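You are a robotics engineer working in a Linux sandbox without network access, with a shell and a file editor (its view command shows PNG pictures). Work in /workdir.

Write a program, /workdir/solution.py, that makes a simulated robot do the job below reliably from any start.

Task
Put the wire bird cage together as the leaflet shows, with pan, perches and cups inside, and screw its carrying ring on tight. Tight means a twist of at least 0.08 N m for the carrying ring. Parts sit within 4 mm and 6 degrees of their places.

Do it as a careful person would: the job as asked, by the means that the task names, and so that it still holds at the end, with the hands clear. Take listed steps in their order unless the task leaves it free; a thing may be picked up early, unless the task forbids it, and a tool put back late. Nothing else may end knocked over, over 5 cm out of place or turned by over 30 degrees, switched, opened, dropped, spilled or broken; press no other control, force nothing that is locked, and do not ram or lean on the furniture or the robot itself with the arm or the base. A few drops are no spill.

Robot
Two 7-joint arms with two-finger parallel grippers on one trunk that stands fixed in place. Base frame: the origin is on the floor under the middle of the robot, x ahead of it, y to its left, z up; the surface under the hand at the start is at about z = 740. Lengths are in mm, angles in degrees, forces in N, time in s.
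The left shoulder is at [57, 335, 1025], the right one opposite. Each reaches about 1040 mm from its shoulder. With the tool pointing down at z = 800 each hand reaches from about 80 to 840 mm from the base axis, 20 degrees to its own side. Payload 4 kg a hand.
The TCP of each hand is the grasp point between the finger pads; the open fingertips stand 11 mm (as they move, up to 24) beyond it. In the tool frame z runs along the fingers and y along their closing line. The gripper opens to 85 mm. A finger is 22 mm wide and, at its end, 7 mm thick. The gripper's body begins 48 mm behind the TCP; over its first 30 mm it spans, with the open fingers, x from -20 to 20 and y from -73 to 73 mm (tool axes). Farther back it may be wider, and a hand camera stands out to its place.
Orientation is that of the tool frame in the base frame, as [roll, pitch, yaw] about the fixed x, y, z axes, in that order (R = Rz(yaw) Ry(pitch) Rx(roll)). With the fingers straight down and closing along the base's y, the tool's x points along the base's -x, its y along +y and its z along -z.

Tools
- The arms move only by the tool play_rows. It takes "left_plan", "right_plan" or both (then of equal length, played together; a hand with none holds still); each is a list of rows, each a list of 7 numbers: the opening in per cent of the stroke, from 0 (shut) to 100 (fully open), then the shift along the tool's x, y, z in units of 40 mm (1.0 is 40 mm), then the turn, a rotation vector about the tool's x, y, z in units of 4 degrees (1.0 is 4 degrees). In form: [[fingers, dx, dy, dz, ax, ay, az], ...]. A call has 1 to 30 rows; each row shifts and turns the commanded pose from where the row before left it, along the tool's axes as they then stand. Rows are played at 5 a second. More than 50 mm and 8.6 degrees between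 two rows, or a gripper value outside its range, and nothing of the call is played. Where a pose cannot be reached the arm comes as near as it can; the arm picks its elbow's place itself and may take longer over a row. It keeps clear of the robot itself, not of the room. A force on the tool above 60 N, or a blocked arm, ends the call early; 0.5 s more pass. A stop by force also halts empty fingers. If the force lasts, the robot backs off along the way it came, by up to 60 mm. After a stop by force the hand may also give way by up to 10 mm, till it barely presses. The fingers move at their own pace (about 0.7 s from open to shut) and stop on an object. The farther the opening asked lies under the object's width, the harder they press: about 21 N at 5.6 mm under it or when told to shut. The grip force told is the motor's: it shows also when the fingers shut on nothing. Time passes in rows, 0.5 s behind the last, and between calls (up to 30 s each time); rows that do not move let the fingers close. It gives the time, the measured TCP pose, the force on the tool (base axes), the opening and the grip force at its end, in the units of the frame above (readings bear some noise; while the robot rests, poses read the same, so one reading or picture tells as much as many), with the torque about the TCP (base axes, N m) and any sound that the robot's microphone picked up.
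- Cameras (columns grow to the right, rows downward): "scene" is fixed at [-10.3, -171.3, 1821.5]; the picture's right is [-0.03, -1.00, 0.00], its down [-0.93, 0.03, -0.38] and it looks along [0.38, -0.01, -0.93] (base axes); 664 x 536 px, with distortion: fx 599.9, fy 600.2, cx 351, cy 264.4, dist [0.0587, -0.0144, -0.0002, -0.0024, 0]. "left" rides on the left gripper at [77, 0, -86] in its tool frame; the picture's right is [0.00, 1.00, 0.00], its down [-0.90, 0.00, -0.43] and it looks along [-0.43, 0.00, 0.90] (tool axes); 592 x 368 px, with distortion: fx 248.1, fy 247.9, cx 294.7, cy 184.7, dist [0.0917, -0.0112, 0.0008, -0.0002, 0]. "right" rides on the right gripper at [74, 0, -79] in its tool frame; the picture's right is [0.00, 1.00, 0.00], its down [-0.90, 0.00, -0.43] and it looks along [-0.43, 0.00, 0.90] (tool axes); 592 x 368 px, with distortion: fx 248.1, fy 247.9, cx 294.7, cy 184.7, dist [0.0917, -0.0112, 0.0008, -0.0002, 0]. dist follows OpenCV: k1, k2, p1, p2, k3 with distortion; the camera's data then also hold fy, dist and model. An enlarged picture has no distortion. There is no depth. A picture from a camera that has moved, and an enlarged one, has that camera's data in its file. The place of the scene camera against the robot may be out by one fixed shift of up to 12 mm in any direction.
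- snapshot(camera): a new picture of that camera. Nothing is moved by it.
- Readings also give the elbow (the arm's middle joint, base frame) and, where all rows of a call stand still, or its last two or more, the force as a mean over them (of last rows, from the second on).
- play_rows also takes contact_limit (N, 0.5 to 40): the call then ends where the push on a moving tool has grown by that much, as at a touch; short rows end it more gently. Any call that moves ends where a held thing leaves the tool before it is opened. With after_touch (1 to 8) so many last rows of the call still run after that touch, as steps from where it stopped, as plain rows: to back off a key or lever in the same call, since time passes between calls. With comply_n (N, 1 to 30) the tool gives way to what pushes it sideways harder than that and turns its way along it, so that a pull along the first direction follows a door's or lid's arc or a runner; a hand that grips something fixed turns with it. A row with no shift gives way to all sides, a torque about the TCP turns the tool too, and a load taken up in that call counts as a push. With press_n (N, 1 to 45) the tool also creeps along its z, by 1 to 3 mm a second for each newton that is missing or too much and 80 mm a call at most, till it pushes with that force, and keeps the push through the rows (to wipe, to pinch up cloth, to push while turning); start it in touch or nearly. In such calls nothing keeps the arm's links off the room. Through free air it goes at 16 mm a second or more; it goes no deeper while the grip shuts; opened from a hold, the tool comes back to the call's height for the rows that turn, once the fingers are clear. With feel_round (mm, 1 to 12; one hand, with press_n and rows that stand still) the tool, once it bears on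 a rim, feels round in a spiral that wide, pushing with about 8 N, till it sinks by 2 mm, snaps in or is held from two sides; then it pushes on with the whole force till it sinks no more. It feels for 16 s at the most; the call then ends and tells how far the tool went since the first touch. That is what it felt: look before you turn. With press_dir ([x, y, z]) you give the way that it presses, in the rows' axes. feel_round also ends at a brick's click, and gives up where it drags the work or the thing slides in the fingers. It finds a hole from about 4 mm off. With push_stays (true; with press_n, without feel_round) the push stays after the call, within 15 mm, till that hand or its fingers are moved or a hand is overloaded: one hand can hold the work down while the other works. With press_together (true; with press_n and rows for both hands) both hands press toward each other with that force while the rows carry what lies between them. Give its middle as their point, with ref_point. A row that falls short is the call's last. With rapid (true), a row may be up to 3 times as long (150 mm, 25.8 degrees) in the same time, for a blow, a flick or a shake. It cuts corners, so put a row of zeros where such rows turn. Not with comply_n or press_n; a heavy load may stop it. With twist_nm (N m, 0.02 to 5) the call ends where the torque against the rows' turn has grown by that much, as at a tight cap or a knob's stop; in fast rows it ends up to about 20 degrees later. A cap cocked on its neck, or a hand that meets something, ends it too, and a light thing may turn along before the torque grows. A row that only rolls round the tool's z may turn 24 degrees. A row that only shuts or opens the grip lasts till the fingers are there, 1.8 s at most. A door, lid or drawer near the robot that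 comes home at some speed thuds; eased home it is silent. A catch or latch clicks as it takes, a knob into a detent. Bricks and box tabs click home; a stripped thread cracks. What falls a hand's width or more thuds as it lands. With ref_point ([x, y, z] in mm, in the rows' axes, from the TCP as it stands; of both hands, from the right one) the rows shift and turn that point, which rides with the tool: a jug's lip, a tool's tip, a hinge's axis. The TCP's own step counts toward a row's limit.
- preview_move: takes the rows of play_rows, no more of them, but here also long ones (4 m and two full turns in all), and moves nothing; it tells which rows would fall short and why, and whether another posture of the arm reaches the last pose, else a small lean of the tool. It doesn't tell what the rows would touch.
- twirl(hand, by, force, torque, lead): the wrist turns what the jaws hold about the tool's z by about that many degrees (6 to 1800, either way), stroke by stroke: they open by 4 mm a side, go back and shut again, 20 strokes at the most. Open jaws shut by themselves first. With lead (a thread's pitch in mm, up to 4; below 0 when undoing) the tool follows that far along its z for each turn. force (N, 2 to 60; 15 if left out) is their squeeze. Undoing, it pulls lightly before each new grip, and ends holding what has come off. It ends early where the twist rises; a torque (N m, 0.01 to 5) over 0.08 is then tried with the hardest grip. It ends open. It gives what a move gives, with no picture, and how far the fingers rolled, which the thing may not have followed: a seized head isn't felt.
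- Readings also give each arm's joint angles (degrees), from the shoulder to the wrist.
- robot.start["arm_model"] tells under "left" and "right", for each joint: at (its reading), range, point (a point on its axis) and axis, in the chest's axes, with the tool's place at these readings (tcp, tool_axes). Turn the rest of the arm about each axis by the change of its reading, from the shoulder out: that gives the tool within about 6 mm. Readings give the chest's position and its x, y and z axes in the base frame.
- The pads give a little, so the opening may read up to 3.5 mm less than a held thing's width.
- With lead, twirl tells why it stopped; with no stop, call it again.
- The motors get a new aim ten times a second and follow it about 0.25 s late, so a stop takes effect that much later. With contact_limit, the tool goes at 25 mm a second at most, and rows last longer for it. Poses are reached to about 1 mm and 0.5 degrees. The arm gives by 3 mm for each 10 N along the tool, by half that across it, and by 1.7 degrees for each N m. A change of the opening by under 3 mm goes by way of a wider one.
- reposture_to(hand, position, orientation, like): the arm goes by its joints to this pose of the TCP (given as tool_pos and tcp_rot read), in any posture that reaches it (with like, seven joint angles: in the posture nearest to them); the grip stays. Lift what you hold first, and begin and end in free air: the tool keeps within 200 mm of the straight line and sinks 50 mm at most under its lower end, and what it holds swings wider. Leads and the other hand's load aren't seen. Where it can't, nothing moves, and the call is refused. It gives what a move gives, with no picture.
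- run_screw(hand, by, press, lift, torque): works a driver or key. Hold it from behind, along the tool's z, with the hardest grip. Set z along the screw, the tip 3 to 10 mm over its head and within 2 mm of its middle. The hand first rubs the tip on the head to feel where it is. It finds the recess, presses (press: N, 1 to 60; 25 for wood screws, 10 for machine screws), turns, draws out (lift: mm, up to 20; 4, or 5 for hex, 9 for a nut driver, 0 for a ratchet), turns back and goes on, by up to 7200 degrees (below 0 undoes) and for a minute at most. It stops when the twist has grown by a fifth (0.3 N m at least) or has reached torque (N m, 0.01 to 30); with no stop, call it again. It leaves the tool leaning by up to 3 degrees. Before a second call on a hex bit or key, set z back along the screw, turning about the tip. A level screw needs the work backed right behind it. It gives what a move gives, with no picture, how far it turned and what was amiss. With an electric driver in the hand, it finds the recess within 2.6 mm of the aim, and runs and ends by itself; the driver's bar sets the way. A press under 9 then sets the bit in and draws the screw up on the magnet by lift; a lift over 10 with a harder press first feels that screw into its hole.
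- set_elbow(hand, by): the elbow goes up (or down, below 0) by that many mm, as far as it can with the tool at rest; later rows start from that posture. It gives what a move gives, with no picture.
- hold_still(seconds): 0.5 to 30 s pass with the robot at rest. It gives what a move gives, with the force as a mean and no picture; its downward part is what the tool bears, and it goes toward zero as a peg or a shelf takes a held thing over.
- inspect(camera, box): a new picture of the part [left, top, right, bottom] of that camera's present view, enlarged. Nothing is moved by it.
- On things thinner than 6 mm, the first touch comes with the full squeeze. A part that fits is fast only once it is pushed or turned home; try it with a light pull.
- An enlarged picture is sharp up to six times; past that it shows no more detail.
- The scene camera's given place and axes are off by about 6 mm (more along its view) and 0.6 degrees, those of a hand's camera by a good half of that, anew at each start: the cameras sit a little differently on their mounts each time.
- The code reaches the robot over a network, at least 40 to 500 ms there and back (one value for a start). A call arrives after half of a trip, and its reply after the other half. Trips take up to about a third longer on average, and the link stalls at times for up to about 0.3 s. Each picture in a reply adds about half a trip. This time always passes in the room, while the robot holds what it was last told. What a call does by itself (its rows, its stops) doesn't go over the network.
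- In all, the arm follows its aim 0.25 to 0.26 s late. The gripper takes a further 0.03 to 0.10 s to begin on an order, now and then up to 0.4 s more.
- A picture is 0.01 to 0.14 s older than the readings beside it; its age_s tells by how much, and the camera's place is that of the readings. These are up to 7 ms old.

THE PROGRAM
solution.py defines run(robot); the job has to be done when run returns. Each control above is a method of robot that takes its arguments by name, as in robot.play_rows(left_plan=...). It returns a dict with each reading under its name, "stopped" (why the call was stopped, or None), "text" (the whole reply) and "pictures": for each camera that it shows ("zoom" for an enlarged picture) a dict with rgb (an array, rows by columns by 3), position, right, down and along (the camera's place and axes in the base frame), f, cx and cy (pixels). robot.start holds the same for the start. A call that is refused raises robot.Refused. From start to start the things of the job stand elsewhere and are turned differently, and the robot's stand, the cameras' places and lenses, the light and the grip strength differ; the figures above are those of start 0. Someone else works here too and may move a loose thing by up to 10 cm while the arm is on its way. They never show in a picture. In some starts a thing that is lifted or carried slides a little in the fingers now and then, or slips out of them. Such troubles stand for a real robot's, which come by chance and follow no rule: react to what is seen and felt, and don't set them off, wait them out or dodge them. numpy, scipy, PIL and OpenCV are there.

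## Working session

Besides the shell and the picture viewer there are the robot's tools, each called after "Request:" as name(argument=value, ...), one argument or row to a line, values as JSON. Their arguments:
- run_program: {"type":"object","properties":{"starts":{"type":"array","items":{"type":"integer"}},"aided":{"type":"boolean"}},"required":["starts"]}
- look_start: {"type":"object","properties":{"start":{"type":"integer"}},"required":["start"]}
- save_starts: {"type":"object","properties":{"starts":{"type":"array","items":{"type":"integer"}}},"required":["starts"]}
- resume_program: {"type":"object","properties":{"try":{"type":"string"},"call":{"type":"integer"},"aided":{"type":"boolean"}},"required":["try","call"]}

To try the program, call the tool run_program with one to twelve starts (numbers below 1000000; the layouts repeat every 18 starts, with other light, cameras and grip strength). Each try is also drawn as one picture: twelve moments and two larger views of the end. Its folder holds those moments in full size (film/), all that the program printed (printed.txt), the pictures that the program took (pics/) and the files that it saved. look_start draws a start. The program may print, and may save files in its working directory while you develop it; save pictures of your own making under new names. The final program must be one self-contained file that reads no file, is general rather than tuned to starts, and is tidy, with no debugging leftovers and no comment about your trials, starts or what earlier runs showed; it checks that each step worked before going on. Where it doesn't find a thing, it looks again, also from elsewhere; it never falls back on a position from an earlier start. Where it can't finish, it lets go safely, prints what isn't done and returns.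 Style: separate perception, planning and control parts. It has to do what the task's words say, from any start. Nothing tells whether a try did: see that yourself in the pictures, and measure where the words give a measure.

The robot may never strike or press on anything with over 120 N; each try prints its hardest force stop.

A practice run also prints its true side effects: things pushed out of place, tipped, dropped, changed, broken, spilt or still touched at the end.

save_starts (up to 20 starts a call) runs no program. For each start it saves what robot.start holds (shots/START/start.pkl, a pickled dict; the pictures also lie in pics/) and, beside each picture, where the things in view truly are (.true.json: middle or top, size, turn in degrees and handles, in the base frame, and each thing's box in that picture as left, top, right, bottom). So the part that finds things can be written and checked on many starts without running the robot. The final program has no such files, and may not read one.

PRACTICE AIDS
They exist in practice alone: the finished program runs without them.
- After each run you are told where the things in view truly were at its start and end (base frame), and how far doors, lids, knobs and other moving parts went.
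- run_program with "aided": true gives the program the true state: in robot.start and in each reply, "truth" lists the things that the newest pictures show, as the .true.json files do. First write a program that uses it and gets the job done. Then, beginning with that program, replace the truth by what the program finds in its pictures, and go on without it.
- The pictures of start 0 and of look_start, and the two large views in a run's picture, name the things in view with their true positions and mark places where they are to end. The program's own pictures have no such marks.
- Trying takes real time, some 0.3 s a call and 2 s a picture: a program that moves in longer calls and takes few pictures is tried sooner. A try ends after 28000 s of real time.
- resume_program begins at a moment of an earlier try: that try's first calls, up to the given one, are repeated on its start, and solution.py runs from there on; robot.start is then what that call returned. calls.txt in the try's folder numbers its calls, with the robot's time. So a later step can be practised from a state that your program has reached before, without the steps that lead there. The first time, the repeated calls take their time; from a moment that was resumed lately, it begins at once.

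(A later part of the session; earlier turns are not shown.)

```bash
cd /workdir; cat src/a_geometry.py src/c_fitting.py; cat dev/lib.py; cat dev/hooks.py
```

```text
import contextlib
import itertools
from collections import Counter
from dataclasses import dataclass, field
from functools import cached_property, lru_cache

import cv2
import numpy as np
from scipy.sparse.csgraph import dijkstra
from scipy.spatial.transform import Rotation


# ----------------------------------------------------------------------------
# Rigid frames (4 x 4 matrices; mm and degrees)
# ----------------------------------------------------------------------------

X, Y, Z = np.eye(3)
SAME = np.eye(4)


def frame(axes=np.eye(3), origin=(0, 0, 0)):
    result = np.eye(4)
    result[:3, :3] = axes
    result[:3, 3] = origin
    return result


def shift(x=0.0, y=0.0, z=0.0):
    return frame(origin=(x, y, z))


def turn(axis, degrees):
    return frame(Rotation.from_rotvec(np.multiply(axis, degrees), degrees=True).as_matrix())


def level(x, y, z, yaw):
    return shift(x, y, z) @ turn(Z, yaw)


def inverse(pose):
    return frame(pose[:3, :3].T, -pose[:3, :3].T @ pose[:3, 3])


def carry(pose, points):
    """Points of the frame `pose`, expressed in its parent."""
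    return np.asarray(points, float) @ pose[:3, :3].T + pose[:3, 3]


def from_twist(twist):
    """The frame for three shifts and a rotation vector."""
    return frame(Rotation.from_rotvec(twist[3:], degrees=True).as_matrix(), twist[:3])


def to_twist(pose):
    return np.r_[pose[:3, 3], Rotation.from_matrix(pose[:3, :3]).as_rotvec(degrees=True)]


def apart(first, second):
    """Distance and angle between two frames."""
    twist = to_twist(inverse(first) @ second)
    return np.linalg.norm(twist[:3]), np.linalg.norm(twist[3:])


def unit(vectors):
    vectors = np.asarray(vectors, float)
    return vectors / np.maximum(np.linalg.norm(vectors, axis=-1, keepdims=True), 1e-9)


def angle_between(first, second):
    return np.degrees(np.arccos(np.clip((unit(first) * unit(second)).sum(-1), -1, 1)))


def heading(vector):
    return np.degrees(np.arctan2(vector[1], vector[0]))


def lean(pose):
    """Angle between a frame's z and the vertical."""
    return angle_between(pose[:3, 2], Z)


def levelled(pose):
    return level(*pose[:3, 3], heading(pose[:3, 0]))


def wrapped(degrees, period=360):
    return (degrees + period / 2) % period - period / 2


# ----------------------------------------------------------------------------
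# Perception: fitting a shape's outline to pictures
# ----------------------------------------------------------------------------

class View:
    """A picture without distortion and the frame of its camera (x right, y down, z ahead).

    `screens` are the (pose, shape) pairs of the hands, which hide what lies behind them.
    """

    def __init__(self, picture, pose, screens=()):
        self.rgb, self.focal = picture["rgb"], picture["f"]
        self.centre = np.array([picture["cx"], picture["cy"]]) - 0.5
        self.size = np.array(self.rgb.shape[1::-1])
        self.pose, self.eye, self.screens = pose, pose[:3, 3], list(screens)

    @cached_property
    def smooth(self):
        return cv2.GaussianBlur(self.rgb.astype(np.float32), (0, 0), 0.8)

    def project(self, points):
        """Pixels and depths of points."""
        local = carry(inverse(self.pose), points)
        depth = np.maximum(local[..., 2], 1e-3)
        return local[..., :2] / depth[..., None] * self.focal + self.centre, depth

    def ray(self, pixels):
        flat = (np.asarray(pixels, float) - self.centre) / self.focal
        return unit(np.concatenate([flat, np.ones_like(flat[..., :1])], -1) @ self.pose[:3, :3].T)

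    def at_height(self, pixels, height):
        ray = self.ray(pixels)
        return self.eye + ray * (height - self.eye[2]) / np.minimum(ray[..., 2:], -1e-3)

    def shows(self, points, others=()):
        """Which points are inside the picture and hidden neither by a hand nor by `others`."""
        pixels, depth = self.project(points)
        seen = (depth > 30) & np.all((pixels > 3) & (pixels < self.size - 4), axis=-1)
        for pose, shape in [*self.screens, *others]:
            back = inverse(pose)
            seen[seen] = ~shape.hides(carry(back, points[seen]), carry(back, self.eye))
        return seen


class Trace:
    """The outline of a shape at a pose in one view, with the edge strength across it."""

    MOST_POINTS = 600

    def __init__(self, view, shape, pose, others=()):
        self.view = view
        eye = carry(inverse(pose), view.eye)
        spacing = np.clip(4 * np.linalg.norm(eye - shape.middle) / view.focal, 0.5, 5)
        points, tangents, radii = shape.outline(eye, spacing)
        pixels, depth = view.project(carry(pose, points))
        run = view.project(carry(pose, points + 0.2 * tangents))[0] - pixels
        broadside = np.linalg.norm(run, axis=1) * depth / view.focal > 0.04
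        keep = np.flatnonzero(view.shows(carry(pose, points), others) & broadside)
        if len(keep) > self.MOST_POINTS:
            keep = keep[np.linspace(0, len(keep) - 1, self.MOST_POINTS).astype(int)]
        self.points, self.pixels, self.along = points[keep], pixels[keep], unit(run[keep])
        self.across = self.along[:, ::-1] * [1, -1]
        self.scale = view.focal / depth[keep]
        self.half_width = radii[keep] * self.scale
        self.trust, self.found = np.zeros(len(keep)), self.pixels

    def __len__(self):
        return len(self.points)

    def strength(self, reach):
        """Edge strength (0 to 1) at whole-pixel offsets from -reach to reach across each point."""
        wire = np.where(self.half_width > 0, np.hypot(self.half_width, 0.8), 0)[:, None]

        def slope(offsets):
            rise = 0
            for along, side in itertools.product((-1.5, 0, 1.5), (-1, 1)):
                at = (self.pixels[:, None] + (offsets + 0.7 * side)[..., None] * self.across[:, None]
                      + along * self.along[:, None]).astype(np.float32)
                rise = rise + side * cv2.remap(self.view.smooth, at[..., 0], at[..., 1], cv2.INTER_LINEAR,
                                               borderMode=cv2.BORDER_REPLICATE)
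            return np.linalg.norm(rise, axis=-1) / 3

        offsets = np.arange(-reach, reach + 1.0)
        value = slope(offsets - wire)
        if wire.any():
            value = np.sqrt(value * slope(offsets + wire))
        return value / (value + 25)

    def match(self, tolerance):
        """Finds the best edge within about `tolerance` mm of each point."""
        spread = np.maximum(tolerance * self.scale, 1.0)
        reach = int(np.ceil(2 * spread.max())) + 1
        value = self.strength(reach)
        left, middle, right = value[:, :-2], value[:, 1:-1], value[:, 2:]
        offsets = np.arange(1 - reach, reach) + 0.5 * (right - left) / np.maximum(2 * middle - left - right, 1e-6)
        peak = (middle >= left) & (middle > right) & (middle > 0.2)
        merit = np.where(peak, middle * np.exp(-0.5 * np.minimum((offsets / spread[:, None]) ** 2, 50)), 0)
        rows, best = np.arange(len(self)), merit.argmax(1)
        self.trust = np.where(merit[rows, best] > 0.02, middle[rows, best], 0)
        self.found = self.pixels + np.where(self.trust > 0, offsets[rows, best], 0)[:, None] * self.across

    def misfit(self, pose):
        """How far (px) each point lies from its matched edge at that pose."""
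        return ((self.view.project(carry(pose, self.points))[0] - self.found) * self.across).sum(1)

    def on_edge(self, pose):
        """Which points lie on their edges, given that the camera's aim may be a tenth of a degree off."""
        sways = np.radians(list(itertools.product((0, -0.05, 0.05, -0.1, 0.1), repeat=2))) * self.view.focal
        close = (self.trust > 0) & (abs(self.misfit(pose) - sways @ self.across.T) < np.maximum(0.45 * self.scale, 0.9))
        return close[close.sum(1).argmax()]

    def rates(self, pose):
        """Pixels across the outline for a small twist of the shape."""
        relative = inverse(self.view.pose) @ pose
        local = carry(relative, self.points)
        flat = local[:, :2] / local[:, 2:]
        pull = np.c_[self.across, -(self.across * flat).sum(1)] * self.view.focal / local[:, 2:] @ relative[:3, :3]
        return np.c_[pull, np.radians(np.cross(self.points, pull))]


@dataclass
class Fit:
    """Where a shape was found. `quality` is the share of its outline that lies on edges."""
    pose: np.ndarray
    quality: float = 0.0
    traces: list = field(default_factory=list)

    def merit(self, points):
        """The quality, less where fewer than that many points of the outline are in view."""
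        return self.quality * min((1 + sum(map(len, self.traces))) / (1 + points), 1)


def leeway(spread, about=SAME):
    """The twists by which a shape may be off: `spread` (three shifts, three turns) in its frame `about`."""
    axes = about[:3, :3]
    swing = np.radians(np.cross(about[:3, 3], axes.T).T)
    return np.block([[axes, swing], [np.zeros((3, 3)), axes]]) * np.maximum(spread, 1e-3)


def trace_all(views, shape, pose, others=()):
    traces = (Trace(view, shape, pose, others) for view in views)
    return [trace for trace in traces if len(trace) >= 8]


def search(traces, pose, play):
    """The pose with the strongest outline within the leeway `play` of the given one."""
    random = np.random.default_rng(0)
    rates = [trace.rates(pose) @ play for trace in traces]
    reaches = [int(np.clip(2.5 * np.linalg.norm(rate, axis=1).max(), 4, 150)) for rate in rates]
    profiles = [trace.strength(reach).astype(np.float32) for trace, reach in zip(traces, reaches)]
    profiles = [profile - cv2.blur(profile, (41, 1)) * 0.7 for profile in profiles]
    in_mm = np.vstack([rate / trace.scale[:, None] for rate, trace in zip(rates, traces)])
    stiffness = in_mm.T @ in_mm / len(in_mm)
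    tries = np.vstack([np.zeros(6), random.normal(size=(2000, 6))])
    for blur in np.geomspace(max(0.22 * np.sqrt(np.trace(stiffness)), 0.3), 0.2, 7):
        score = -0.003 * (tries ** 2).sum(1)
        for trace, rate, reach, profile in zip(traces, rates, reaches, profiles):
            soft = cv2.GaussianBlur(profile, (0, 1), max(blur * np.median(trace.scale), 0.5))
            rows = np.arange(0, len(trace), 2)
            columns = np.clip(np.rint(tries @ rate[rows].T).astype(int) + reach, 0, 2 * reach)
            score = score + soft[rows, columns].sum(1) * 2 / len(in_mm)
        best = tries[np.argsort(-score)[:80]]
        jitter = np.linalg.cholesky(np.linalg.inv(stiffness / blur ** 2 + 4 * np.eye(6)))
        tries = np.vstack([best, np.repeat(best, 8, 0) + 0.6 * random.normal(size=(640, 6)) @ jitter.T])
    return pose @ from_twist(play @ best[0])


def adjust(traces, pose, guess, play, tolerance):
    """Robust least squares on matched traces, held loosely to the guess."""
    for softening in (2, 1, 1):
        normal, pull = np.eye(6), -np.linalg.solve(play, to_twist(inverse(guess) @ pose))
        for trace in traces:
            misfit, rate = trace.misfit(pose), trace.rates(pose) @ play
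            outlying = misfit / np.maximum(0.5 * tolerance * trace.scale, 0.6) / softening
            weight = trace.trust / (0.25 + (0.15 * trace.scale) ** 2) / (1 + outlying ** 2) * min(1, 150 / len(trace))
            normal = normal + rate.T @ (rate * weight[:, None])
            pull = pull - rate.T @ (misfit * weight)
        pose = pose @ from_twist(play @ np.linalg.solve(normal, pull))
    return pose


def locate(views, shape, guess, play, others=()):
    """Finds a shape within the leeway `play` of a guess. `others` are (pose, shape) pairs that may hide it."""
    if shape in (CUP, PERCH):
        play = np.diag([1, 1, 1, 1, 1, 0.01]) @ play    # their spin does not show
    pose = guess
    for share in (1, 0.3):
        traces = trace_all(views, shape, pose, others)
        if not traces:
            return Fit(guess)
        pose = search(traces, pose, play * share)
    for tolerance in (0.8, 0.5, 0.35):
        traces = trace_all(views, shape, pose, others)
        if not traces:
            return Fit(guess)
        for trace in traces:
            trace.match(tolerance)
        pose = adjust(traces, pose, guess, play, tolerance)
    return Fit(pose, np.concatenate([trace.on_edge(pose) for trace in traces]).mean(), traces)


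def count_bars(views, shape, fit, play, others):
    """Corrects the fit of a wall, which is nearly as good a bar or two further on: only the wall's ends tell."""
    def ends(fit):
        hits = [trace.on_edge(fit.pose)[abs(trace.points[:, 0]) > shape.high[0] - 10] for trace in fit.traces]
        return sum(map(np.sum, hits)) / (10 + sum(map(len, hits)))

    if shape.fittings is None or ends(fit) > 0.72:
        return fit
    further = max((locate(views, shape, fit.pose @ shift(bars * BAR_PITCH), play, others) for bars in (-1, 1, -2, 2)),
                  key=ends)
    return further if ends(further) > ends(fit) + 0.15 else fit


import sys,pickle,glob,time,os,json
for f in sorted(glob.glob('/workdir/src/[a-z]_*.py')): exec(compile(open(f).read(),f,'exec'))
exec(open('/workdir/dev/draw.py').read())
def sheet(ims,cols=3,out='a',scale=1):
    H=max(i.shape[0] for i in ims);W=max(i.shape[1] for i in ims)
    ims=[cv2.copyMakeBorder(i,0,H-i.shape[0],0,W-i.shape[1],0) for i in ims]
    while len(ims)%cols: ims.append(np.zeros_like(ims[0]))
    im=np.vstack([np.hstack(ims[i:i+cols]) for i in range(0,len(ims),cols)])
    if scale!=1: im=cv2.resize(im,None,fx=scale,fy=scale,interpolation=cv2.INTER_AREA)
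    cv2.imwrite(f'/workdir/view/{out}.png',im)
NOM=frame(Rotation.from_rotvec([-19.98,-20.0,88.37],degrees=True).as_matrix(),[76.8,0,-86.1])
def oldv(run,pats,cam,mount=NOM):
    out=[]
    for p in pats:
        for f in sorted(glob.glob(f'/workdir/runs/{run}/{p}*.pkl')):
            d=pickle.load(open(f,'rb')); p_,R=d['tool'][cam]; T=frame(R,p_)
            v=View(d,T@mount,[(T,hand_shape(85))]); v.name=os.path.basename(f)[:-4]; v.tool=T; out.append(v)
    return out
def load_view(run,name):
    d=pickle.load(open(glob.glob(f'/workdir/runs/{run}*/views/{name}.pkl')[0],'rb'))
    v=View(dict(rgb=cv2.imdecode(d['png'],1),f=d['f'],cx=d['cx'],cy=d['cy']),d['pose'],[(p,hand_shape({41:85,0:2}.get(g,g) if run.startswith('015') else g)) for p,g in d['hands']]); v.name=name; v.tool=d['tool']; return v
def load_fit(run,n):
    d=pickle.load(open(glob.glob(f'/workdir/runs/{run}*/fits/{n:03d}.pkl')[0],'rb'))
    d['views']=[load_view(run,v) for v in d['views']]; d['name']=d['shape']; d['shape']=globals()[d['shape']]
    d['others']=[(p,globals()[k]) for p,k in d['others'] if k in globals()]; return d
def fk_points(start,side,J):
    m=start['arm_model'][side]; T=frame(np.array(start['chest axes']).T,start['chest position']); pts=[]
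    for a,j,p,ax in zip(m['at'],J,m['point'],m['axis']):
        pts.append(carry(T,p)); T=T@shift(*p)@turn(unit(ax),j-a)@shift(*-np.array(p))
    return pts+[carry(T,m['tcp'])]
# ---- development hooks (never part of the final program)
import os, pickle, time
np.set_printoptions(precision=2, suppress=True, linewidth=200)
_log = open("log.txt", "w", buffering=1)
_count = {"view": 0, "fit": 0, "call": 0}
SHAPE_NAMES = {id(v): k for k, v in list(globals().items()) if isinstance(v, Shape)}
def log(*a): _log.write(" ".join(map(str, a)) + "\n")
def say(*a): print(*a); log("##", *a)
class Spy:
    def __init__(s, robot):
        s.robot, s.start, s.Refused, s.last = robot, robot.start, robot.Refused, robot.start
        s.truth = {}
        s.note(robot.start)
    def note(s, r):
        if r.get("truth"): s.seen = r["truth"]
    def __getattr__(s, name):
        def call(**k):
            _count["call"] += 1
            try: r = getattr(s.robot, name)(**k)
            except s.Refused as e:
                log(_count["call"], name, "REFUSED", e); raise
            s.note(r)
            if "right_tool_pos" in r: s.last = r
            sides = [h for h in ("left", "right") if f"{h}_plan" in k or k.get("hand") == h]
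            short = {a: (len(b) if a.endswith("_plan") else b) for a, b in k.items()}
            extra = ""
            for h in sides:
                if f"{h}_tool_pos" in r:
                    extra += f" {h[0]} {r[h+'_tool_pos']} {r[h+'_tcp_rot']} F{r[h+'_wrist_force']} M{r[h+'_moment']} gap {r[h+'_finger_gap']} J{[round(j) for j in r[h+'_joint angles']]}"
            notes = [l for l in r["text"].split("\n") if l.strip() and not l.startswith(("time_s", "left_", "right_", "chest"))] if name not in ("inspect", "snapshot") else []
            log(_count["call"], r.get("time_s", ""), name, short, extra, "STOP " + str(r["stopped"]) if r.get("stopped") else "", " | ".join(notes)[:400])
            return r
        return call
_look, _locate = Arm.look, locate
def _spy_look(self, *a, **k):
    v = _look(self, *a, **k)
    v.name = f"v{_count['view']:03d}_c{_count['call']}{self.side[0]}"; _count["view"] += 1
    v.tool = self.pose
    return v
Arm.look = _spy_look
def dump_view(v):
    os.makedirs("views", exist_ok=True)
    name = getattr(v, "name", "x")
    if not os.path.exists(f"views/{name}.pkl"):
        hands = [(p, [g for g in range(90) if hand_shape(g) is sh][0]) for p, sh in v.screens]
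        pickle.dump(dict(png=cv2.imencode(".png", v.rgb)[1], f=v.focal, cx=v.centre[0] + .5, cy=v.centre[1] + .5, pose=v.pose, hands=hands, tool=getattr(v, "tool", None)), open(f"views/{name}.pkl", "wb"))
    return name
def locate(views, shape, guess, play, others=()):
    fit = _locate(views, shape, guess, play, others)
    n = _count["fit"]; _count["fit"] += 1
    what = SHAPE_NAMES.get(id(shape), "?")
    os.makedirs("fits", exist_ok=True)
    log(f"  fit {n} {what} q={fit.quality:.2f} n={sum(map(len, fit.traces))} {pstr(fit.pose)} moved {to_twist(inverse(guess) @ fit.pose)} {[getattr(v,'name','') for v in views]}")
    ims = [overlay(v, [(shape, fit.pose)], text=f"{n} {what} q{fit.quality:.2f} {getattr(v,'name','')}") for v in views]
    H = max(i.shape[0] for i in ims)
    cv2.imwrite(f"fits/{n:03d}_{what}.jpg", np.hstack([cv2.copyMakeBorder(i, 0, H - i.shape[0], 0, 0, 0) for i in ims]), [cv2.IMWRITE_JPEG_QUALITY, 88])
    pickle.dump(dict(views=[dump_view(v) for v in views], shape=what, guess=guess, play=play, pose=fit.pose, q=fit.quality, others=[(p, SHAPE_NAMES.get(id(sh))) for p, sh in others]), open(f"fits/{n:03d}.pkl", "wb"))
    return fit
```

```bash
cd /workdir; cp -r src dev/src_042; cat src/b_shapes.py src/d_spotting.py
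```

```text
# ----------------------------------------------------------------------------
# Perception: the shapes of the kit's parts and of the hand
# ----------------------------------------------------------------------------

class Shape:
    """A rigid thing as the camera sees it: edges, wires, boxes and a body of revolution about z.

    `lines` are rows of two ends and a wire radius (0 for a plain edge); `boxes` and the
    `profile` of (radius, height) pairs are opaque; `bulk` are the boxes that a hand must avoid;
    `vague` are more lines, which help to spot the thing but not to measure it; a wall's
    `fittings` are the shape of the wires that tell its kind and its sides apart.
    """

    def __init__(self, lines=(), boxes=(), profile=(), bulk=None, vague=(), fittings=None):
        self.fittings = fittings
        self.lines, self.vague = (np.array(rows, float).reshape(-1, 7) for rows in (lines, vague))
        self.boxes = np.array(boxes, float).reshape(-1, 2, 3)
        self.profile = np.array(profile, float).reshape(-1, 2)
        ends = np.vstack([self.lines[:, :3] - self.lines[:, 6:], self.lines[:, 3:6] + self.lines[:, 6:],
                          self.boxes.reshape(-1, 3), np.reshape([] if bulk is None else bulk, (-1, 3)),
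                          *(np.c_[side * self.profile[:, [0, 0]], self.profile[:, 1]] for side in (-1, 1))])
        self.low, self.high = ends.min(0), ends.max(0)
        self.middle, self.radius = (self.low + self.high) / 2, np.linalg.norm(self.high - self.low) / 2
        self.corners = np.array(list(itertools.product(*zip(self.low, self.high))))
        self.bulk = np.array([(self.low, self.high)] if bulk is None else bulk, float)

    @cached_property
    def skin(self):
        """Points all over the faces of the bulk."""
        points = []
        for low, high in self.bulk:
            grid = np.stack(np.meshgrid(*(np.linspace(a, b, 2 + int((b - a) // 16)) for a, b in zip(low, high))), -1)
            points.append(grid[((grid == low) | (grid == high)).any(-1)])
        return np.vstack(points)

    def distance(self, points):
        """How far the nearest of the points is from the bulk (negative inside)."""
        beyond = np.maximum(self.bulk[:, 0, None] - points, points - self.bulk[:, 1, None])
        return (np.linalg.norm(np.maximum(beyond, 0), axis=-1) + np.minimum(beyond.max(-1), 0)).min()

    def flanks(self, eye):
        """The straight sides of the body of revolution, as seen from `eye`."""
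        lines = []
        for (r0, z0), (r1, z1) in zip(self.profile, self.profile[1:]):
            if z1 - z0 < 4:
                continue
            cosine = (r0 + (r1 - r0) * (eye[2] - z0) / (z1 - z0)) / max(np.hypot(*eye[:2]), 1e-6)
            if abs(cosine) < 1:
                for angle in np.arctan2(eye[1], eye[0]) + np.array([-1, 1]) * np.arccos(cosine):
                    c, s = np.cos(angle), np.sin(angle)
                    lines.append((r0 * c, r0 * s, z0, r1 * c, r1 * s, z1, 0))
        return np.array(lines).reshape(-1, 7)

    def outline(self, eye, spacing, roughly=False):
        """Points, directions and wire radii along all lines that `eye` can see."""
        vague = self.vague if roughly else self.vague[:0]
        lines = np.vstack([vague, self.lines, self.flanks(eye)])
        spans = lines[:, 3:6] - lines[:, :3]
        ends = np.cumsum(np.linalg.norm(spans, axis=1))
        walked = np.arange(spacing / 2, ends[-1], spacing)
        index = np.searchsorted(ends, walked)
        tangents = unit(spans)[index]
        points = lines[index, 3:6] - tangents * (ends[index] - walked)[:, None]
        seen = (index < len(vague)) | ~self.hides(points, eye)
        return points[seen], tangents[seen], lines[index, 6][seen]

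    def hides(self, points, eye):
        """Which points have an opaque part of this shape between them and `eye`."""
        way = eye - points
        way = np.where(abs(way) < 1e-9, 1e-9, way)
        hidden = np.zeros(len(points), bool)
        for low, high in self.boxes:
            first, second = (low + 0.1 - points) / way, (high - 0.1 - points) / way
            enter, leave = np.minimum(first, second).max(1), np.maximum(first, second).min(1)
            hidden |= (leave > np.maximum(enter, 0)) & (enter < 1)
        if len(self.profile):
            radii, heights = self.profile.T
            size = max(np.ptp(heights), radii.max())
            nearest = np.maximum(((np.array([0, 0, heights.mean()]) - points) * unit(way)).sum(1) - 1.2 * size, 0)
            steps = nearest[:, None] + np.r_[0.5, 1, np.linspace(2, 2.4 * size, 16)]
            probes = points[:, None] + unit(way)[:, None] * steps[..., None]
            wall = np.interp(probes[..., 2], heights, radii)
            between = (probes[..., 2] > heights[0] + 0.1) & (probes[..., 2] < heights[-1] - 0.1)
            hidden |= (between & (np.hypot(probes[..., 0], probes[..., 1]) < wall - 0.15)).any(1)
        return hidden


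def chain(points, radius=0.0):
    return [(*a, *b, radius) for a, b in zip(points, points[1:])]


def loop(points, radius=0.0):
    return chain([*points, points[0]], radius)


def arc(radius, first, last, steps, pose=SAME):
    angles = np.radians(np.linspace(first, last, steps + 1))
    return list(carry(pose, np.c_[np.cos(angles), np.sin(angles), 0 * angles] * radius))


def circle(radius, pose=SAME, wire=0.0):
    return chain(arc(radius, 0, 360, 36, pose), wire)


def box(xs, ys, zs):
    return tuple(zip(sorted(xs), sorted(ys), sorted(zs)))


def centred(half_x, half_y, zs):
    return box((-half_x, half_x), (-half_y, half_y), zs)


def lid(of_box, wire=0.0):
    """The four upper edges of a box."""
    (x0, y0, _), (x1, y1, z) = of_box
    return loop([(x0, y0, z), (x1, y0, z), (x1, y1, z), (x0, y1, z)], wire)


# The base's frame: origin under its middle, x along its length.
FLOOR_Z = 14.0
POST_TOP, POST_WIDTH = 156.0, 15.8
WALL_AT = (100.0, 70.0)

# A wall's frame: origin in the middle of its lower edge, x along it, y toward the inside of the cage.
WALL_HEIGHT, WIRE, BAR, BAR_PITCH = 140.0, 1.5, 0.8, 13.32
HOOK_X, HOOK_Y, PERCH_Z = 40.0, 7.8, 91.0
HOLDER_X, HOLDER_Y, HOLDER_Z = 30.0, 22.7, 100.0

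CUP_RADIUS, CUP_STEP, CUP_HEIGHT = 18.5, 16.0, 32.0
NUT_RADIUS, NUT_HEIGHT, LOOP_Z = 12.0, 12.0, 31.0
HUB_RADIUS, HUB_TOP, STUD_TOP = 12.5, 76.0, 85.0
PAN_HALF, PAN_HEIGHT = (90.3, 60.2), 18.0
BOARD_TOP = 9.0


def base_shape():
    """The plate with four posts; each post has a slot toward either neighbour."""
    plate = centred(117.1, 87.1, (0, FLOOR_Z - 0.9))
    lines, boxes, bulk = lid(plate), [plate], [plate]
    inner, bottom, slot, outer = -POST_WIDTH / 2, -3.45, 2.12, POST_WIDTH / 2
    section = np.array([(outer, outer), (inner, outer), (inner, slot), (bottom, slot), (bottom, -slot),
                        (inner, -slot), (inner, inner), (-slot, inner), (-slot, bottom), (slot, bottom),
                        (slot, inner), (outer, inner)])
    blocks = np.array([(bottom, outer, bottom, outer), (inner, bottom, slot, outer), (slot, outer, inner, bottom),
                       (inner, -slot, inner, -slot), (inner, outer, inner, outer)])
    for sides in itertools.product((-1, 1), repeat=2):
        corners = (section + WALL_AT) * sides
        lines += loop([(x, y, POST_TOP) for x, y in corners])
        lines += [(x, y, FLOOR_Z + 20, x, y, POST_TOP - 2, 0) for x, y in corners[[0, 1, 2, 5, 6, 7, 10, 11]]]
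        *pieces, post = (box((block[:2] + WALL_AT[0]) * sides[0], (block[2:] + WALL_AT[1]) * sides[1],
                             (FLOOR_Z, POST_TOP)) for block in blocks)
        boxes += pieces
        bulk.append(post)
    return Shape(lines, boxes, bulk=bulk)


def wall_shape(half_width, fittings):
    """A wire frame with upright bars, two rails and the wires of its fittings."""
    end, top, bars = half_width - WIRE, WALL_HEIGHT - WIRE, int(half_width / 14)
    lines = loop([(-end, 0, WIRE), (end, 0, WIRE), (end, 0, top), (-end, 0, top)], WIRE)
    lines += [(x, 0, 4, x, 0, top - 3, BAR) for x in BAR_PITCH * np.arange(-bars, bars + 1)]
    lines += [(3 - end, 0, z, end - 3, 0, z, 1.05) for z in (30, 100)]
    extra = Shape(fittings)
    return Shape(lines + fittings, bulk=[centred(half_width, WIRE, (0, WALL_HEIGHT)), (extra.low, extra.high)],
                 fittings=extra)


def hook_wires():
    bend = [(-9.5, 0, 11), *arc(6.8, 180, 360, 6, turn(X, 90)), (9.5, 0, 11)]
    return [line for x in (-HOOK_X, HOOK_X) for line in chain(list(carry(shift(x, HOOK_Y, PERCH_Z + 1), bend)), 1.0)]


def holder_wires():
    return [line for x in (-HOLDER_X, HOLDER_X) for line in circle(17, shift(x, HOLDER_Y, HOLDER_Z), 1.0)]


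def door_wires():
    return loop([(33.4, 0, 30), *arc(33.4, 0, 180, 12, shift(z=79.8) @ turn(X, 90)), (-33.4, 0, 30)], 1.9)


def roof_shape():
    """A frame with a dome of wires that meet under the hub."""
    rim = 9.7
    outer, inner = centred(110.9, 80.9, (0, rim)), centred(96.8, 66.8, (0, rim))
    lines = lid(outer) + lid(inner) + lid(centred(110.9, 80.9, (0, 0))) + lid(centred(73.8, 51.7, (0, 42.1)), 0.9)
    lines += circle(HUB_RADIUS, shift(z=HUB_TOP)) + circle(17, shift(z=57.8))
    dome = [(99, 69, 31), (88, 61, 43), (74, 52, 51), (52, 36, 58), (13, 13, STUD_TOP)]
    boxes = [box((-110.9, 110.9), (side * 66.8, side * 80.9), (0, rim)) for side in (-1, 1)]
    boxes += [box((side * 96.8, side * 110.9), (-80.9, 80.9), (0, rim)) for side in (-1, 1)]
    return Shape(lines, boxes, [(17, 54), (17, 57.8), (HUB_RADIUS, 57.8), (HUB_RADIUS, HUB_TOP)],
                 [outer] + [centred(x, y, (0, z)) for x, y, z in dome])


def pan_shape():
    corner = 6.0
    rim = [point for k, sides in enumerate([(1, 1), (-1, 1), (-1, -1), (1, -1)]) for point in
           arc(corner, 90 * k, 90 * k + 90, 3, shift(*np.multiply(np.subtract(PAN_HALF, corner), sides), PAN_HEIGHT))]
    x, y = np.subtract(PAN_HALF, 1)
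    floor, upright = centred(x, y, (0, 1)), (0, PAN_HEIGHT)
    sides = [solid for side in (-1, 1) for solid in (box((-x, x), (side * y, side * (y + 1)), upright),
                                                     box((side * x, side * (x + 1)), (-y, y), upright))]
    return Shape(loop(rim), [floor, *sides], bulk=[floor, *sides], vague=lid(floor))


def cup_shape():
    lines = circle(10.8) + circle(CUP_RADIUS, shift(z=CUP_STEP))
    lines += circle(CUP_RADIUS, shift(z=CUP_HEIGHT)) + circle(16.1, shift(z=CUP_HEIGHT))
    return Shape(lines, profile=[(10.8, 0), (14.7, 8), (14.7, CUP_STEP), (CUP_RADIUS, CUP_STEP),
                                 (CUP_RADIUS, CUP_HEIGHT)])


def ring_shape():
    """A knurled nut under a loop that stands in its x-z plane."""
    lines = circle(NUT_RADIUS) + circle(NUT_RADIUS, shift(z=NUT_HEIGHT))
    lines += circle(16, shift(z=LOOP_Z) @ turn(X, 90), 2.2)
    return Shape(lines, profile=[(NUT_RADIUS, 0), (NUT_RADIUS, NUT_HEIGHT), (5, 15)])


def perch_shape():
    """A rod along z, with its origin in the middle."""
    return Shape(circle(5, shift(z=-67)) + circle(5, shift(z=67)), profile=[(5, -67), (5, 67)])


RACK_SLOTS = (-115.0, -40.0, 55.4, 125.5)
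RACK_MIDDLE = -35.0
RACK_PERCHES = (72.0, 115.0)
LYING = turn(X, 90)
RACK_PLACES = [*(shift(RACK_MIDDLE, y, BOARD_TOP) @ turn(X, -5) for y in RACK_SLOTS),
               *(shift(x, -80, 24) @ LYING for x in RACK_PERCHES)]


def rack_shape():
    """The board with a pair of rails for each wall and two cradles for each perch."""
    board = centred(140, 165, (0, BOARD_TOP))
    rails = [box((RACK_MIDDLE - 55, RACK_MIDDLE + 55), (y + 2.45 * side, y + 11 * side), (BOARD_TOP, 31))
             for y in RACK_SLOTS for side in (-1, 1)]
    cradles = [box((x - 10, x + 10), (y - 5, y + 5), (BOARD_TOP, 26)) for x in RACK_PERCHES for y in (-35, -125)]
    return Shape([line for solid in [board] + rails for line in lid(solid)], [board] + rails,
                 bulk=[board] + rails + cradles)


def leaflet_shape():
    """A sheet that leans back on its stand, with the lines between its pictures."""
    half, sheet = 210.0, shift(0, -96.5, 2) @ turn(X, 63.1)
    strokes = [[(-half, 191), (-half, 0), (half, 0), (half, 191)], [(-half, 101), (half, 101)],
               [(-half, 191), (half, 191)], [(0, 0), (0, 191)], *([(x, 101), (x, 191)] for x in (-99.5, 99.5))]
    lines = [line for stroke in strokes for line in chain(list(carry(sheet, [(x, y, 0) for x, y in stroke])))]
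    steps = carry(sheet, np.outer(np.linspace(0, 295, 7), Y))
    return Shape(lines, bulk=[box((-half, half), (y, 96), (0, z)) for y, z in zip(steps[:, 1], steps[1:, 2])])


BASE, ROOF, PAN, CUP = base_shape(), roof_shape(), pan_shape(), cup_shape()
RING, PERCH, RACK, LEAFLET = ring_shape(), perch_shape(), rack_shape(), leaflet_shape()
LONG_WALL = wall_shape(95.85, hook_wires())
RINGED_WALL = wall_shape(65.85, holder_wires())
DOOR_WALL = wall_shape(65.85, door_wires())

FULL_GAP = 85.0


def fingertip(gap):
    """How far the fingertips stand beyond the TCP at an opening."""
    return np.sqrt(57.5 ** 2 - (gap / 2 - 5.7) ** 2) - 33.1


def pads_shape():
    """The edges of the open finger pads that the hand's own camera sees, in the tool frame."""
    tip, root, lines = 8.7, -28.7, []
    for side in (-1, 1):
        face, seam, back = side * 42.55, side * 44.03, side * 49.07
        lines += [(8, face, tip, -8, face, tip, 0), (-10.92, face, tip - 3, -10.92, face, root + 4, 0)]
        lines += [(10.92, y, tip - 5, 10.92, y, root + 2, 0) for y in (seam, back)]
        lines += [(10.92, seam, z, 10.92, back, z, 0) for z in (tip - 3.43, root)]
    return Shape(lines)


PADS = pads_shape()


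@lru_cache(maxsize=None)
def hand_shape(gap):
    """The gripper, its camera and the wrist, in the tool frame."""
    half, tip = gap / 2, fingertip(gap)
    solids = [centred(40, 44, (-135, -80)), box((-58, -30), (-16, 16), (-135, -74)), centred(48, 48, (-355, -125))]
    knuckle, crank = np.array([half + 32, tip - 48]), np.array([max(half + 32, 65), -61 - 0.28 * gap])
    links = np.linspace(knuckle, crank, 4)
    for side in (-1, 1):
        solids += [box((-11, 11), (side * half, side * (half + 7)), (tip - 40, tip)),
                   box((-7, 7), (side * (half + 7), side * (half + 13)), (tip - 42, tip - 9)),
                   box((-19, 19), (side * half, side * (half + 18)), (tip - 58, tip - 40)),
                   box((-19, 19), (side * max(half - 22, 0), side * (half + 18)), (-98, tip - 56))]
        solids += [box((-11, 11), (side * half, side * out), (-98, front + 2))
                   for out, front in zip(links[1:, 0], links[:-1, 1])]
    camera = [box((60, 102), (-15, 15), (-112, -72)), box((30, 92), (-47, 47), (-175, -108))]
    return Shape(boxes=solids, bulk=solids + camera)



# ----------------------------------------------------------------------------
# Perception: spotting a shape anywhere on the table
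# ----------------------------------------------------------------------------

BEARINGS, STRETCHES = 8, 8
SIGHTLINES = unit([way for way in itertools.product(range(-2, 3), repeat=3) if max(map(abs, way)) == 2])
SMALL = 50.0    # things within this radius show as round spots
FLAT = 15.0     # things may lie on what is lower than this


@lru_cache(maxsize=None)
def sketch(shape, sightline, count=72):
    """Columns of `count` points of a shape's outline and then of their directions, as seen along a sightline."""
    eye = shape.middle + 450 * SIGHTLINES[sightline]
    points, tangents, _ = shape.outline(eye, (shape.high - shape.low).max() / 100, roughly=True)
    keep = np.flatnonzero(abs(tangents @ SIGHTLINES[sightline]) < 0.95)
    keep = keep[np.linspace(0, len(keep) - 1, count).astype(int)]
    return np.vstack([points[keep], tangents[keep]]).T.astype(np.float32)


class EdgeMap:
    """The edges of a view by direction, without those of the hands and of the `known` (pose, shape) pairs."""

    def __init__(self, view, known, table):
        self.view, self.scale, self.levels = view, view.focal / (1.1 * (view.eye[2] - table)), {}
        across, down = (cv2.Sobel(view.smooth, -1, *order, scale=1 / 8) for order in ((1, 0), (0, 1)))
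        doubled = ((across + 1j * down) ** 2).sum(-1)
        slope = np.sqrt(abs(doubled))
        strength = slope ** 2 / (slope ** 2 + (3 + 0.05 * cv2.blur(view.smooth.mean(-1), (25, 25))) ** 2)
        self.open = np.zeros(strength.shape, np.uint8)
        self.open[2:-2, 2:-2] = 1
        solids = [(pose, solid) for pose, shape in view.screens for solid in shape.boxes]
        solids += [(pose, solid) for pose, shape in known for solid in shape.bulk
                   if solid[1, 2] > FLAT or lean(pose) > 20]
        for pose, (low, high) in solids:
            pixels, depth = view.project(carry(pose, list(itertools.product(*zip(low - 2, high + 2)))))
            if depth.min() > 5:
                cv2.fillConvexPoly(self.open, cv2.convexHull(pixels.astype(np.int32)), 0)
        self.planes = [self.open * strength * np.maximum(-np.cos(np.angle(doubled) - 2 * np.pi * k / BEARINGS), 0) ** 2
                       for k in range(BEARINGS)]

    def level(self, tolerance):
        """How much more than by chance there is an edge within `tolerance` mm of each pixel."""
        if tolerance not in self.levels:
            size, wide = 2 * round(tolerance * self.scale) + 1, (round((8 * tolerance + 20) * self.scale),) * 2
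            share = cv2.blur(self.open.astype(np.float32), wide) + 1e-3
            near = (self.open * cv2.blur(cv2.dilate(plane.astype(np.float32), np.ones((size, size))), (3, 3))
                    for plane in self.planes)
            self.levels[tolerance] = np.array([self.open * (plane - cv2.blur(plane, wide) / share) for plane in near])
        return self.levels[tolerance]

    def roundness(self, points):
        """For each point, how well edges of all directions gather about it, and whether it is in view."""
        pixels, _ = self.view.project(points)
        column, row = np.clip(pixels + 0.5, 0, self.view.size - 1).astype(int).T
        return np.array([np.sort(self.level(16)[:, row, column], axis=0)[:3].mean(0), self.open[row, column]])

    def tally(self, shape, poses, tolerance):
        """For each pose and stretch of the shape's outline, its support and the share of it that is in view."""
        view, result = self.view, np.zeros((2, len(poses), STRETCHES), np.float32)
        middles = poses[:, :3, :3] @ shape.middle + poses[:, :3, 3]
        pixels, depth = view.project(middles)
        border = 0.7 * shape.radius * self.scale
        inside = np.flatnonzero(np.all((pixels > -border) & (pixels < view.size + border), axis=1) & (depth > 100))
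        outward = np.einsum("ni,nij->nj", view.eye - middles[inside], poses[inside, :3, :3])
        sightlines = (outward @ SIGHTLINES.T).argmax(1)
        for sightline in np.unique(sightlines):
            rows = inside[sightlines == sightline]
            relative = (inverse(view.pose) @ poses[rows]).astype(np.float32)
            points, tangents = np.split(relative[:, :3, :3] @ sketch(shape, sightline), 2, axis=2)
            points = points + relative[:, :3, 3:]
            flat = points[:, :2] / np.maximum(points[:, 2:], 1)
            run = tangents[:, :2] - flat * tangents[:, 2:]
            bearing = np.rint(np.arctan2(run[:, 1], run[:, 0]) * (BEARINGS / np.pi)).astype(int) % BEARINGS
            column, row = (np.clip(flat[:, k] * view.focal + float(view.centre[k] + 0.5), 0, view.size[k] - 1)
                           .astype(int) for k in (0, 1))
            for total, values in zip(result, (self.level(tolerance)[bearing, row, column], self.open[row, column])):
                total[rows] = values.reshape(len(rows), STRETCHES, -1).mean(2)
        return result


def wall_rests(shape):
    """Flat on its back, or propped up by its fittings."""
    propped = np.degrees(np.arctan2(shape.high[1] - WIRE, shape.fittings.middle[2]))
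    return [(LYING, 360), (turn(X, propped - 90), 360)]


# The ways in which a shape may be tipped on the table, each with the yaw after which it looks the same again.
RESTS = {BASE: [(SAME, 180)], ROOF: [(SAME, 180)], PAN: [(SAME, 180)], RACK: [(SAME, 360)],
         LEAFLET: [(turn(Z, -135), 90)], PERCH: [(LYING, 180)],
         CUP: [(SAME, 1), (turn(X, 65), 360), (LYING, 360)],
         RING: [(SAME, 180), (turn(X, 106), 360), (turn(Y, 79), 360)],
         **{wall: wall_rests(wall) for wall in (LONG_WALL, RINGED_WALL, DOOR_WALL)}}


def lowest(shape, pose):
    """The height of a shape's lowest point."""
    return min([*(carry(pose, shape.lines[:, :3])[:, 2] - shape.lines[:, 6]), *carry(pose, shape.boxes)[..., 2].flat])


def resting(pose, aside, height, tilt, yaw):
    """The leeway of a thing that rests at about that pose."""
    return leeway((aside, aside, height, tilt, tilt, yaw), frame(pose[:3, :3].T))


def roughly(shape, pose):
    """The leeway of a resting thing whose place is known to a few mm."""
    if shape.fittings and lean(pose) <= 20:
        return leeway((3, 3, 3, 2, 0.4, 2))
    tilt = 3 if lean(pose) > 20 else 2 if shape is ROOF else 0.3
    return resting(pose, 3, 3, tilt, max(np.degrees(3 / shape.radius), 2))


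def distinct(shape, poses, scores, spacing, count):
    """Indices of the best poses that put the shape's corners `spacing` apart."""
    order = np.argsort(-scores)[:200 * count]
    corners = poses[order, :3, :3] @ shape.corners.T + poses[order, :3, 3:]
    chosen, left = [], np.ones(len(order), bool)
    while left.any() and len(chosen) < count:
        best = left.argmax()
        chosen.append(order[best])
        left &= np.linalg.norm(corners - corners[best], axis=1).mean(1) > spacing
    return chosen


def spot(views, shape, area, heights, known, count=1):
    """The likeliest poses of a shape that rests within an area (two corners) and between two heights."""
    maps = [EdgeMap(view, known, heights[0]) for view in views]
    step, random = np.clip(shape.radius / 9, 7, 22), np.random.default_rng(0)
    ways = np.array([turn(Z, yaw) @ shift(*-carry(tipped, shape.middle)[:2], -lowest(shape, tipped)) @ tipped
                     for tipped, period in RESTS[shape]
                     for yaw in np.arange(0, period, np.degrees(1.3 * step / shape.radius))], np.float32)

    def poses_of(tries):
        """From rows of x, y, z, more yaw and the number of a way of lying."""
        poses = ways[tries[:, 4].astype(int)]
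        flat = (poses[:, 0] + 1j * poses[:, 1]) * np.exp(1j * tries[:, 3:4])
        poses[:, 0], poses[:, 1] = flat.real, flat.imag
        poses[:, :3, 3] += tries[:, :3]
        return poses

    def roundness(places):
        support, seen = sum(edges.roundness(places + 18 * Z) for edges in maps)
        return support / (seen + 0.5)

    def scores(tries, tolerance):
        poses = poses_of(tries)
        support, seen = sum(edges.tally(shape, poses, tolerance) for edges in maps)
        stretches = support / (seen + 1.0)
        merit = stretches.mean(1) - 0.6 * stretches.std(1)
        return merit + 0.3 * roundness(tries[:, :3]) if shape.radius < SMALL else merit

    grid = np.meshgrid(*(np.arange(*ends, step) for ends in np.transpose(area)), np.mean(heights))
    places = np.stack(grid, -1).reshape(-1, 3)
    if shape.radius < SMALL:
        places = places[np.argsort(-roundness(places))[:600]]
    tries = np.array([(*place, 0, way) for place in places for way in range(len(ways))], np.float32)
    tries = tries[distinct(shape, poses_of(tries), scores(tries, 0.7 * step), 2 * step, 120)]
    for tolerance in step * np.repeat([0.45, 0.25, 0.12], 2):
        near = np.repeat(tries[:, None], 50, 1)
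        near[:, 1:] += random.normal(size=near[:, 1:].shape) * tolerance * [1, 1, 1, 1 / shape.radius, 0]
        near[..., 2] = np.clip(near[..., 2], *heights)
        merit = scores(near.reshape(-1, 5), tolerance).reshape(len(tries), -1)
        tries = near[np.arange(len(near)), merit.argmax(1)]
        tries = tries[distinct(shape, poses_of(tries), merit.max(1), step, max(count, int(0.7 * len(tries))))]
    poses = poses_of(tries[:count]).astype(float)
    return [frame(Rotation.from_matrix(pose[:3, :3]).as_matrix(), pose[:3, 3]) for pose in poses]


def both_ways(views, wall, pose, others):
    """How well a wall's fittings show at that pose, and how well with the wall the other way round."""
    play = leeway((0.4, 0.4, 0.4, 0.1, 0.1, 0.1))
    return [locate(views, wall.fittings, pose @ turn(Z, yaw), play, others).quality for yaw in (0, 180)]


def recognise(views, shape, guesses, others):
    """The best fit of a shape near any of the guesses. A wall is also tried the other ways round."""
    def near(guess):
        play = roughly(shape, guess)
        fit = count_bars(views, shape, locate(views, shape, guess, play, others), play, others)
        fit.quality = fit.merit(0.85 * sum(map(len, trace_all(views, shape, fit.pose))))
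        return fit

    fit = max(map(near, guesses), key=lambda fit: fit.quality)
    if shape.fittings:
        if lean(fit.pose) > 45:
            fit = max(fit, near(fit.pose @ shift(z=WALL_HEIGHT) @ turn(Y, 180)), key=lambda fit: fit.quality)
        front, back = both_ways(views, shape, fit.pose, others)
        if back > front + 0.15:
            fit.pose = fit.pose @ turn(Z, 180)
        if max(front, back) < 0.4:
            fit.quality = 0
    return fit
```

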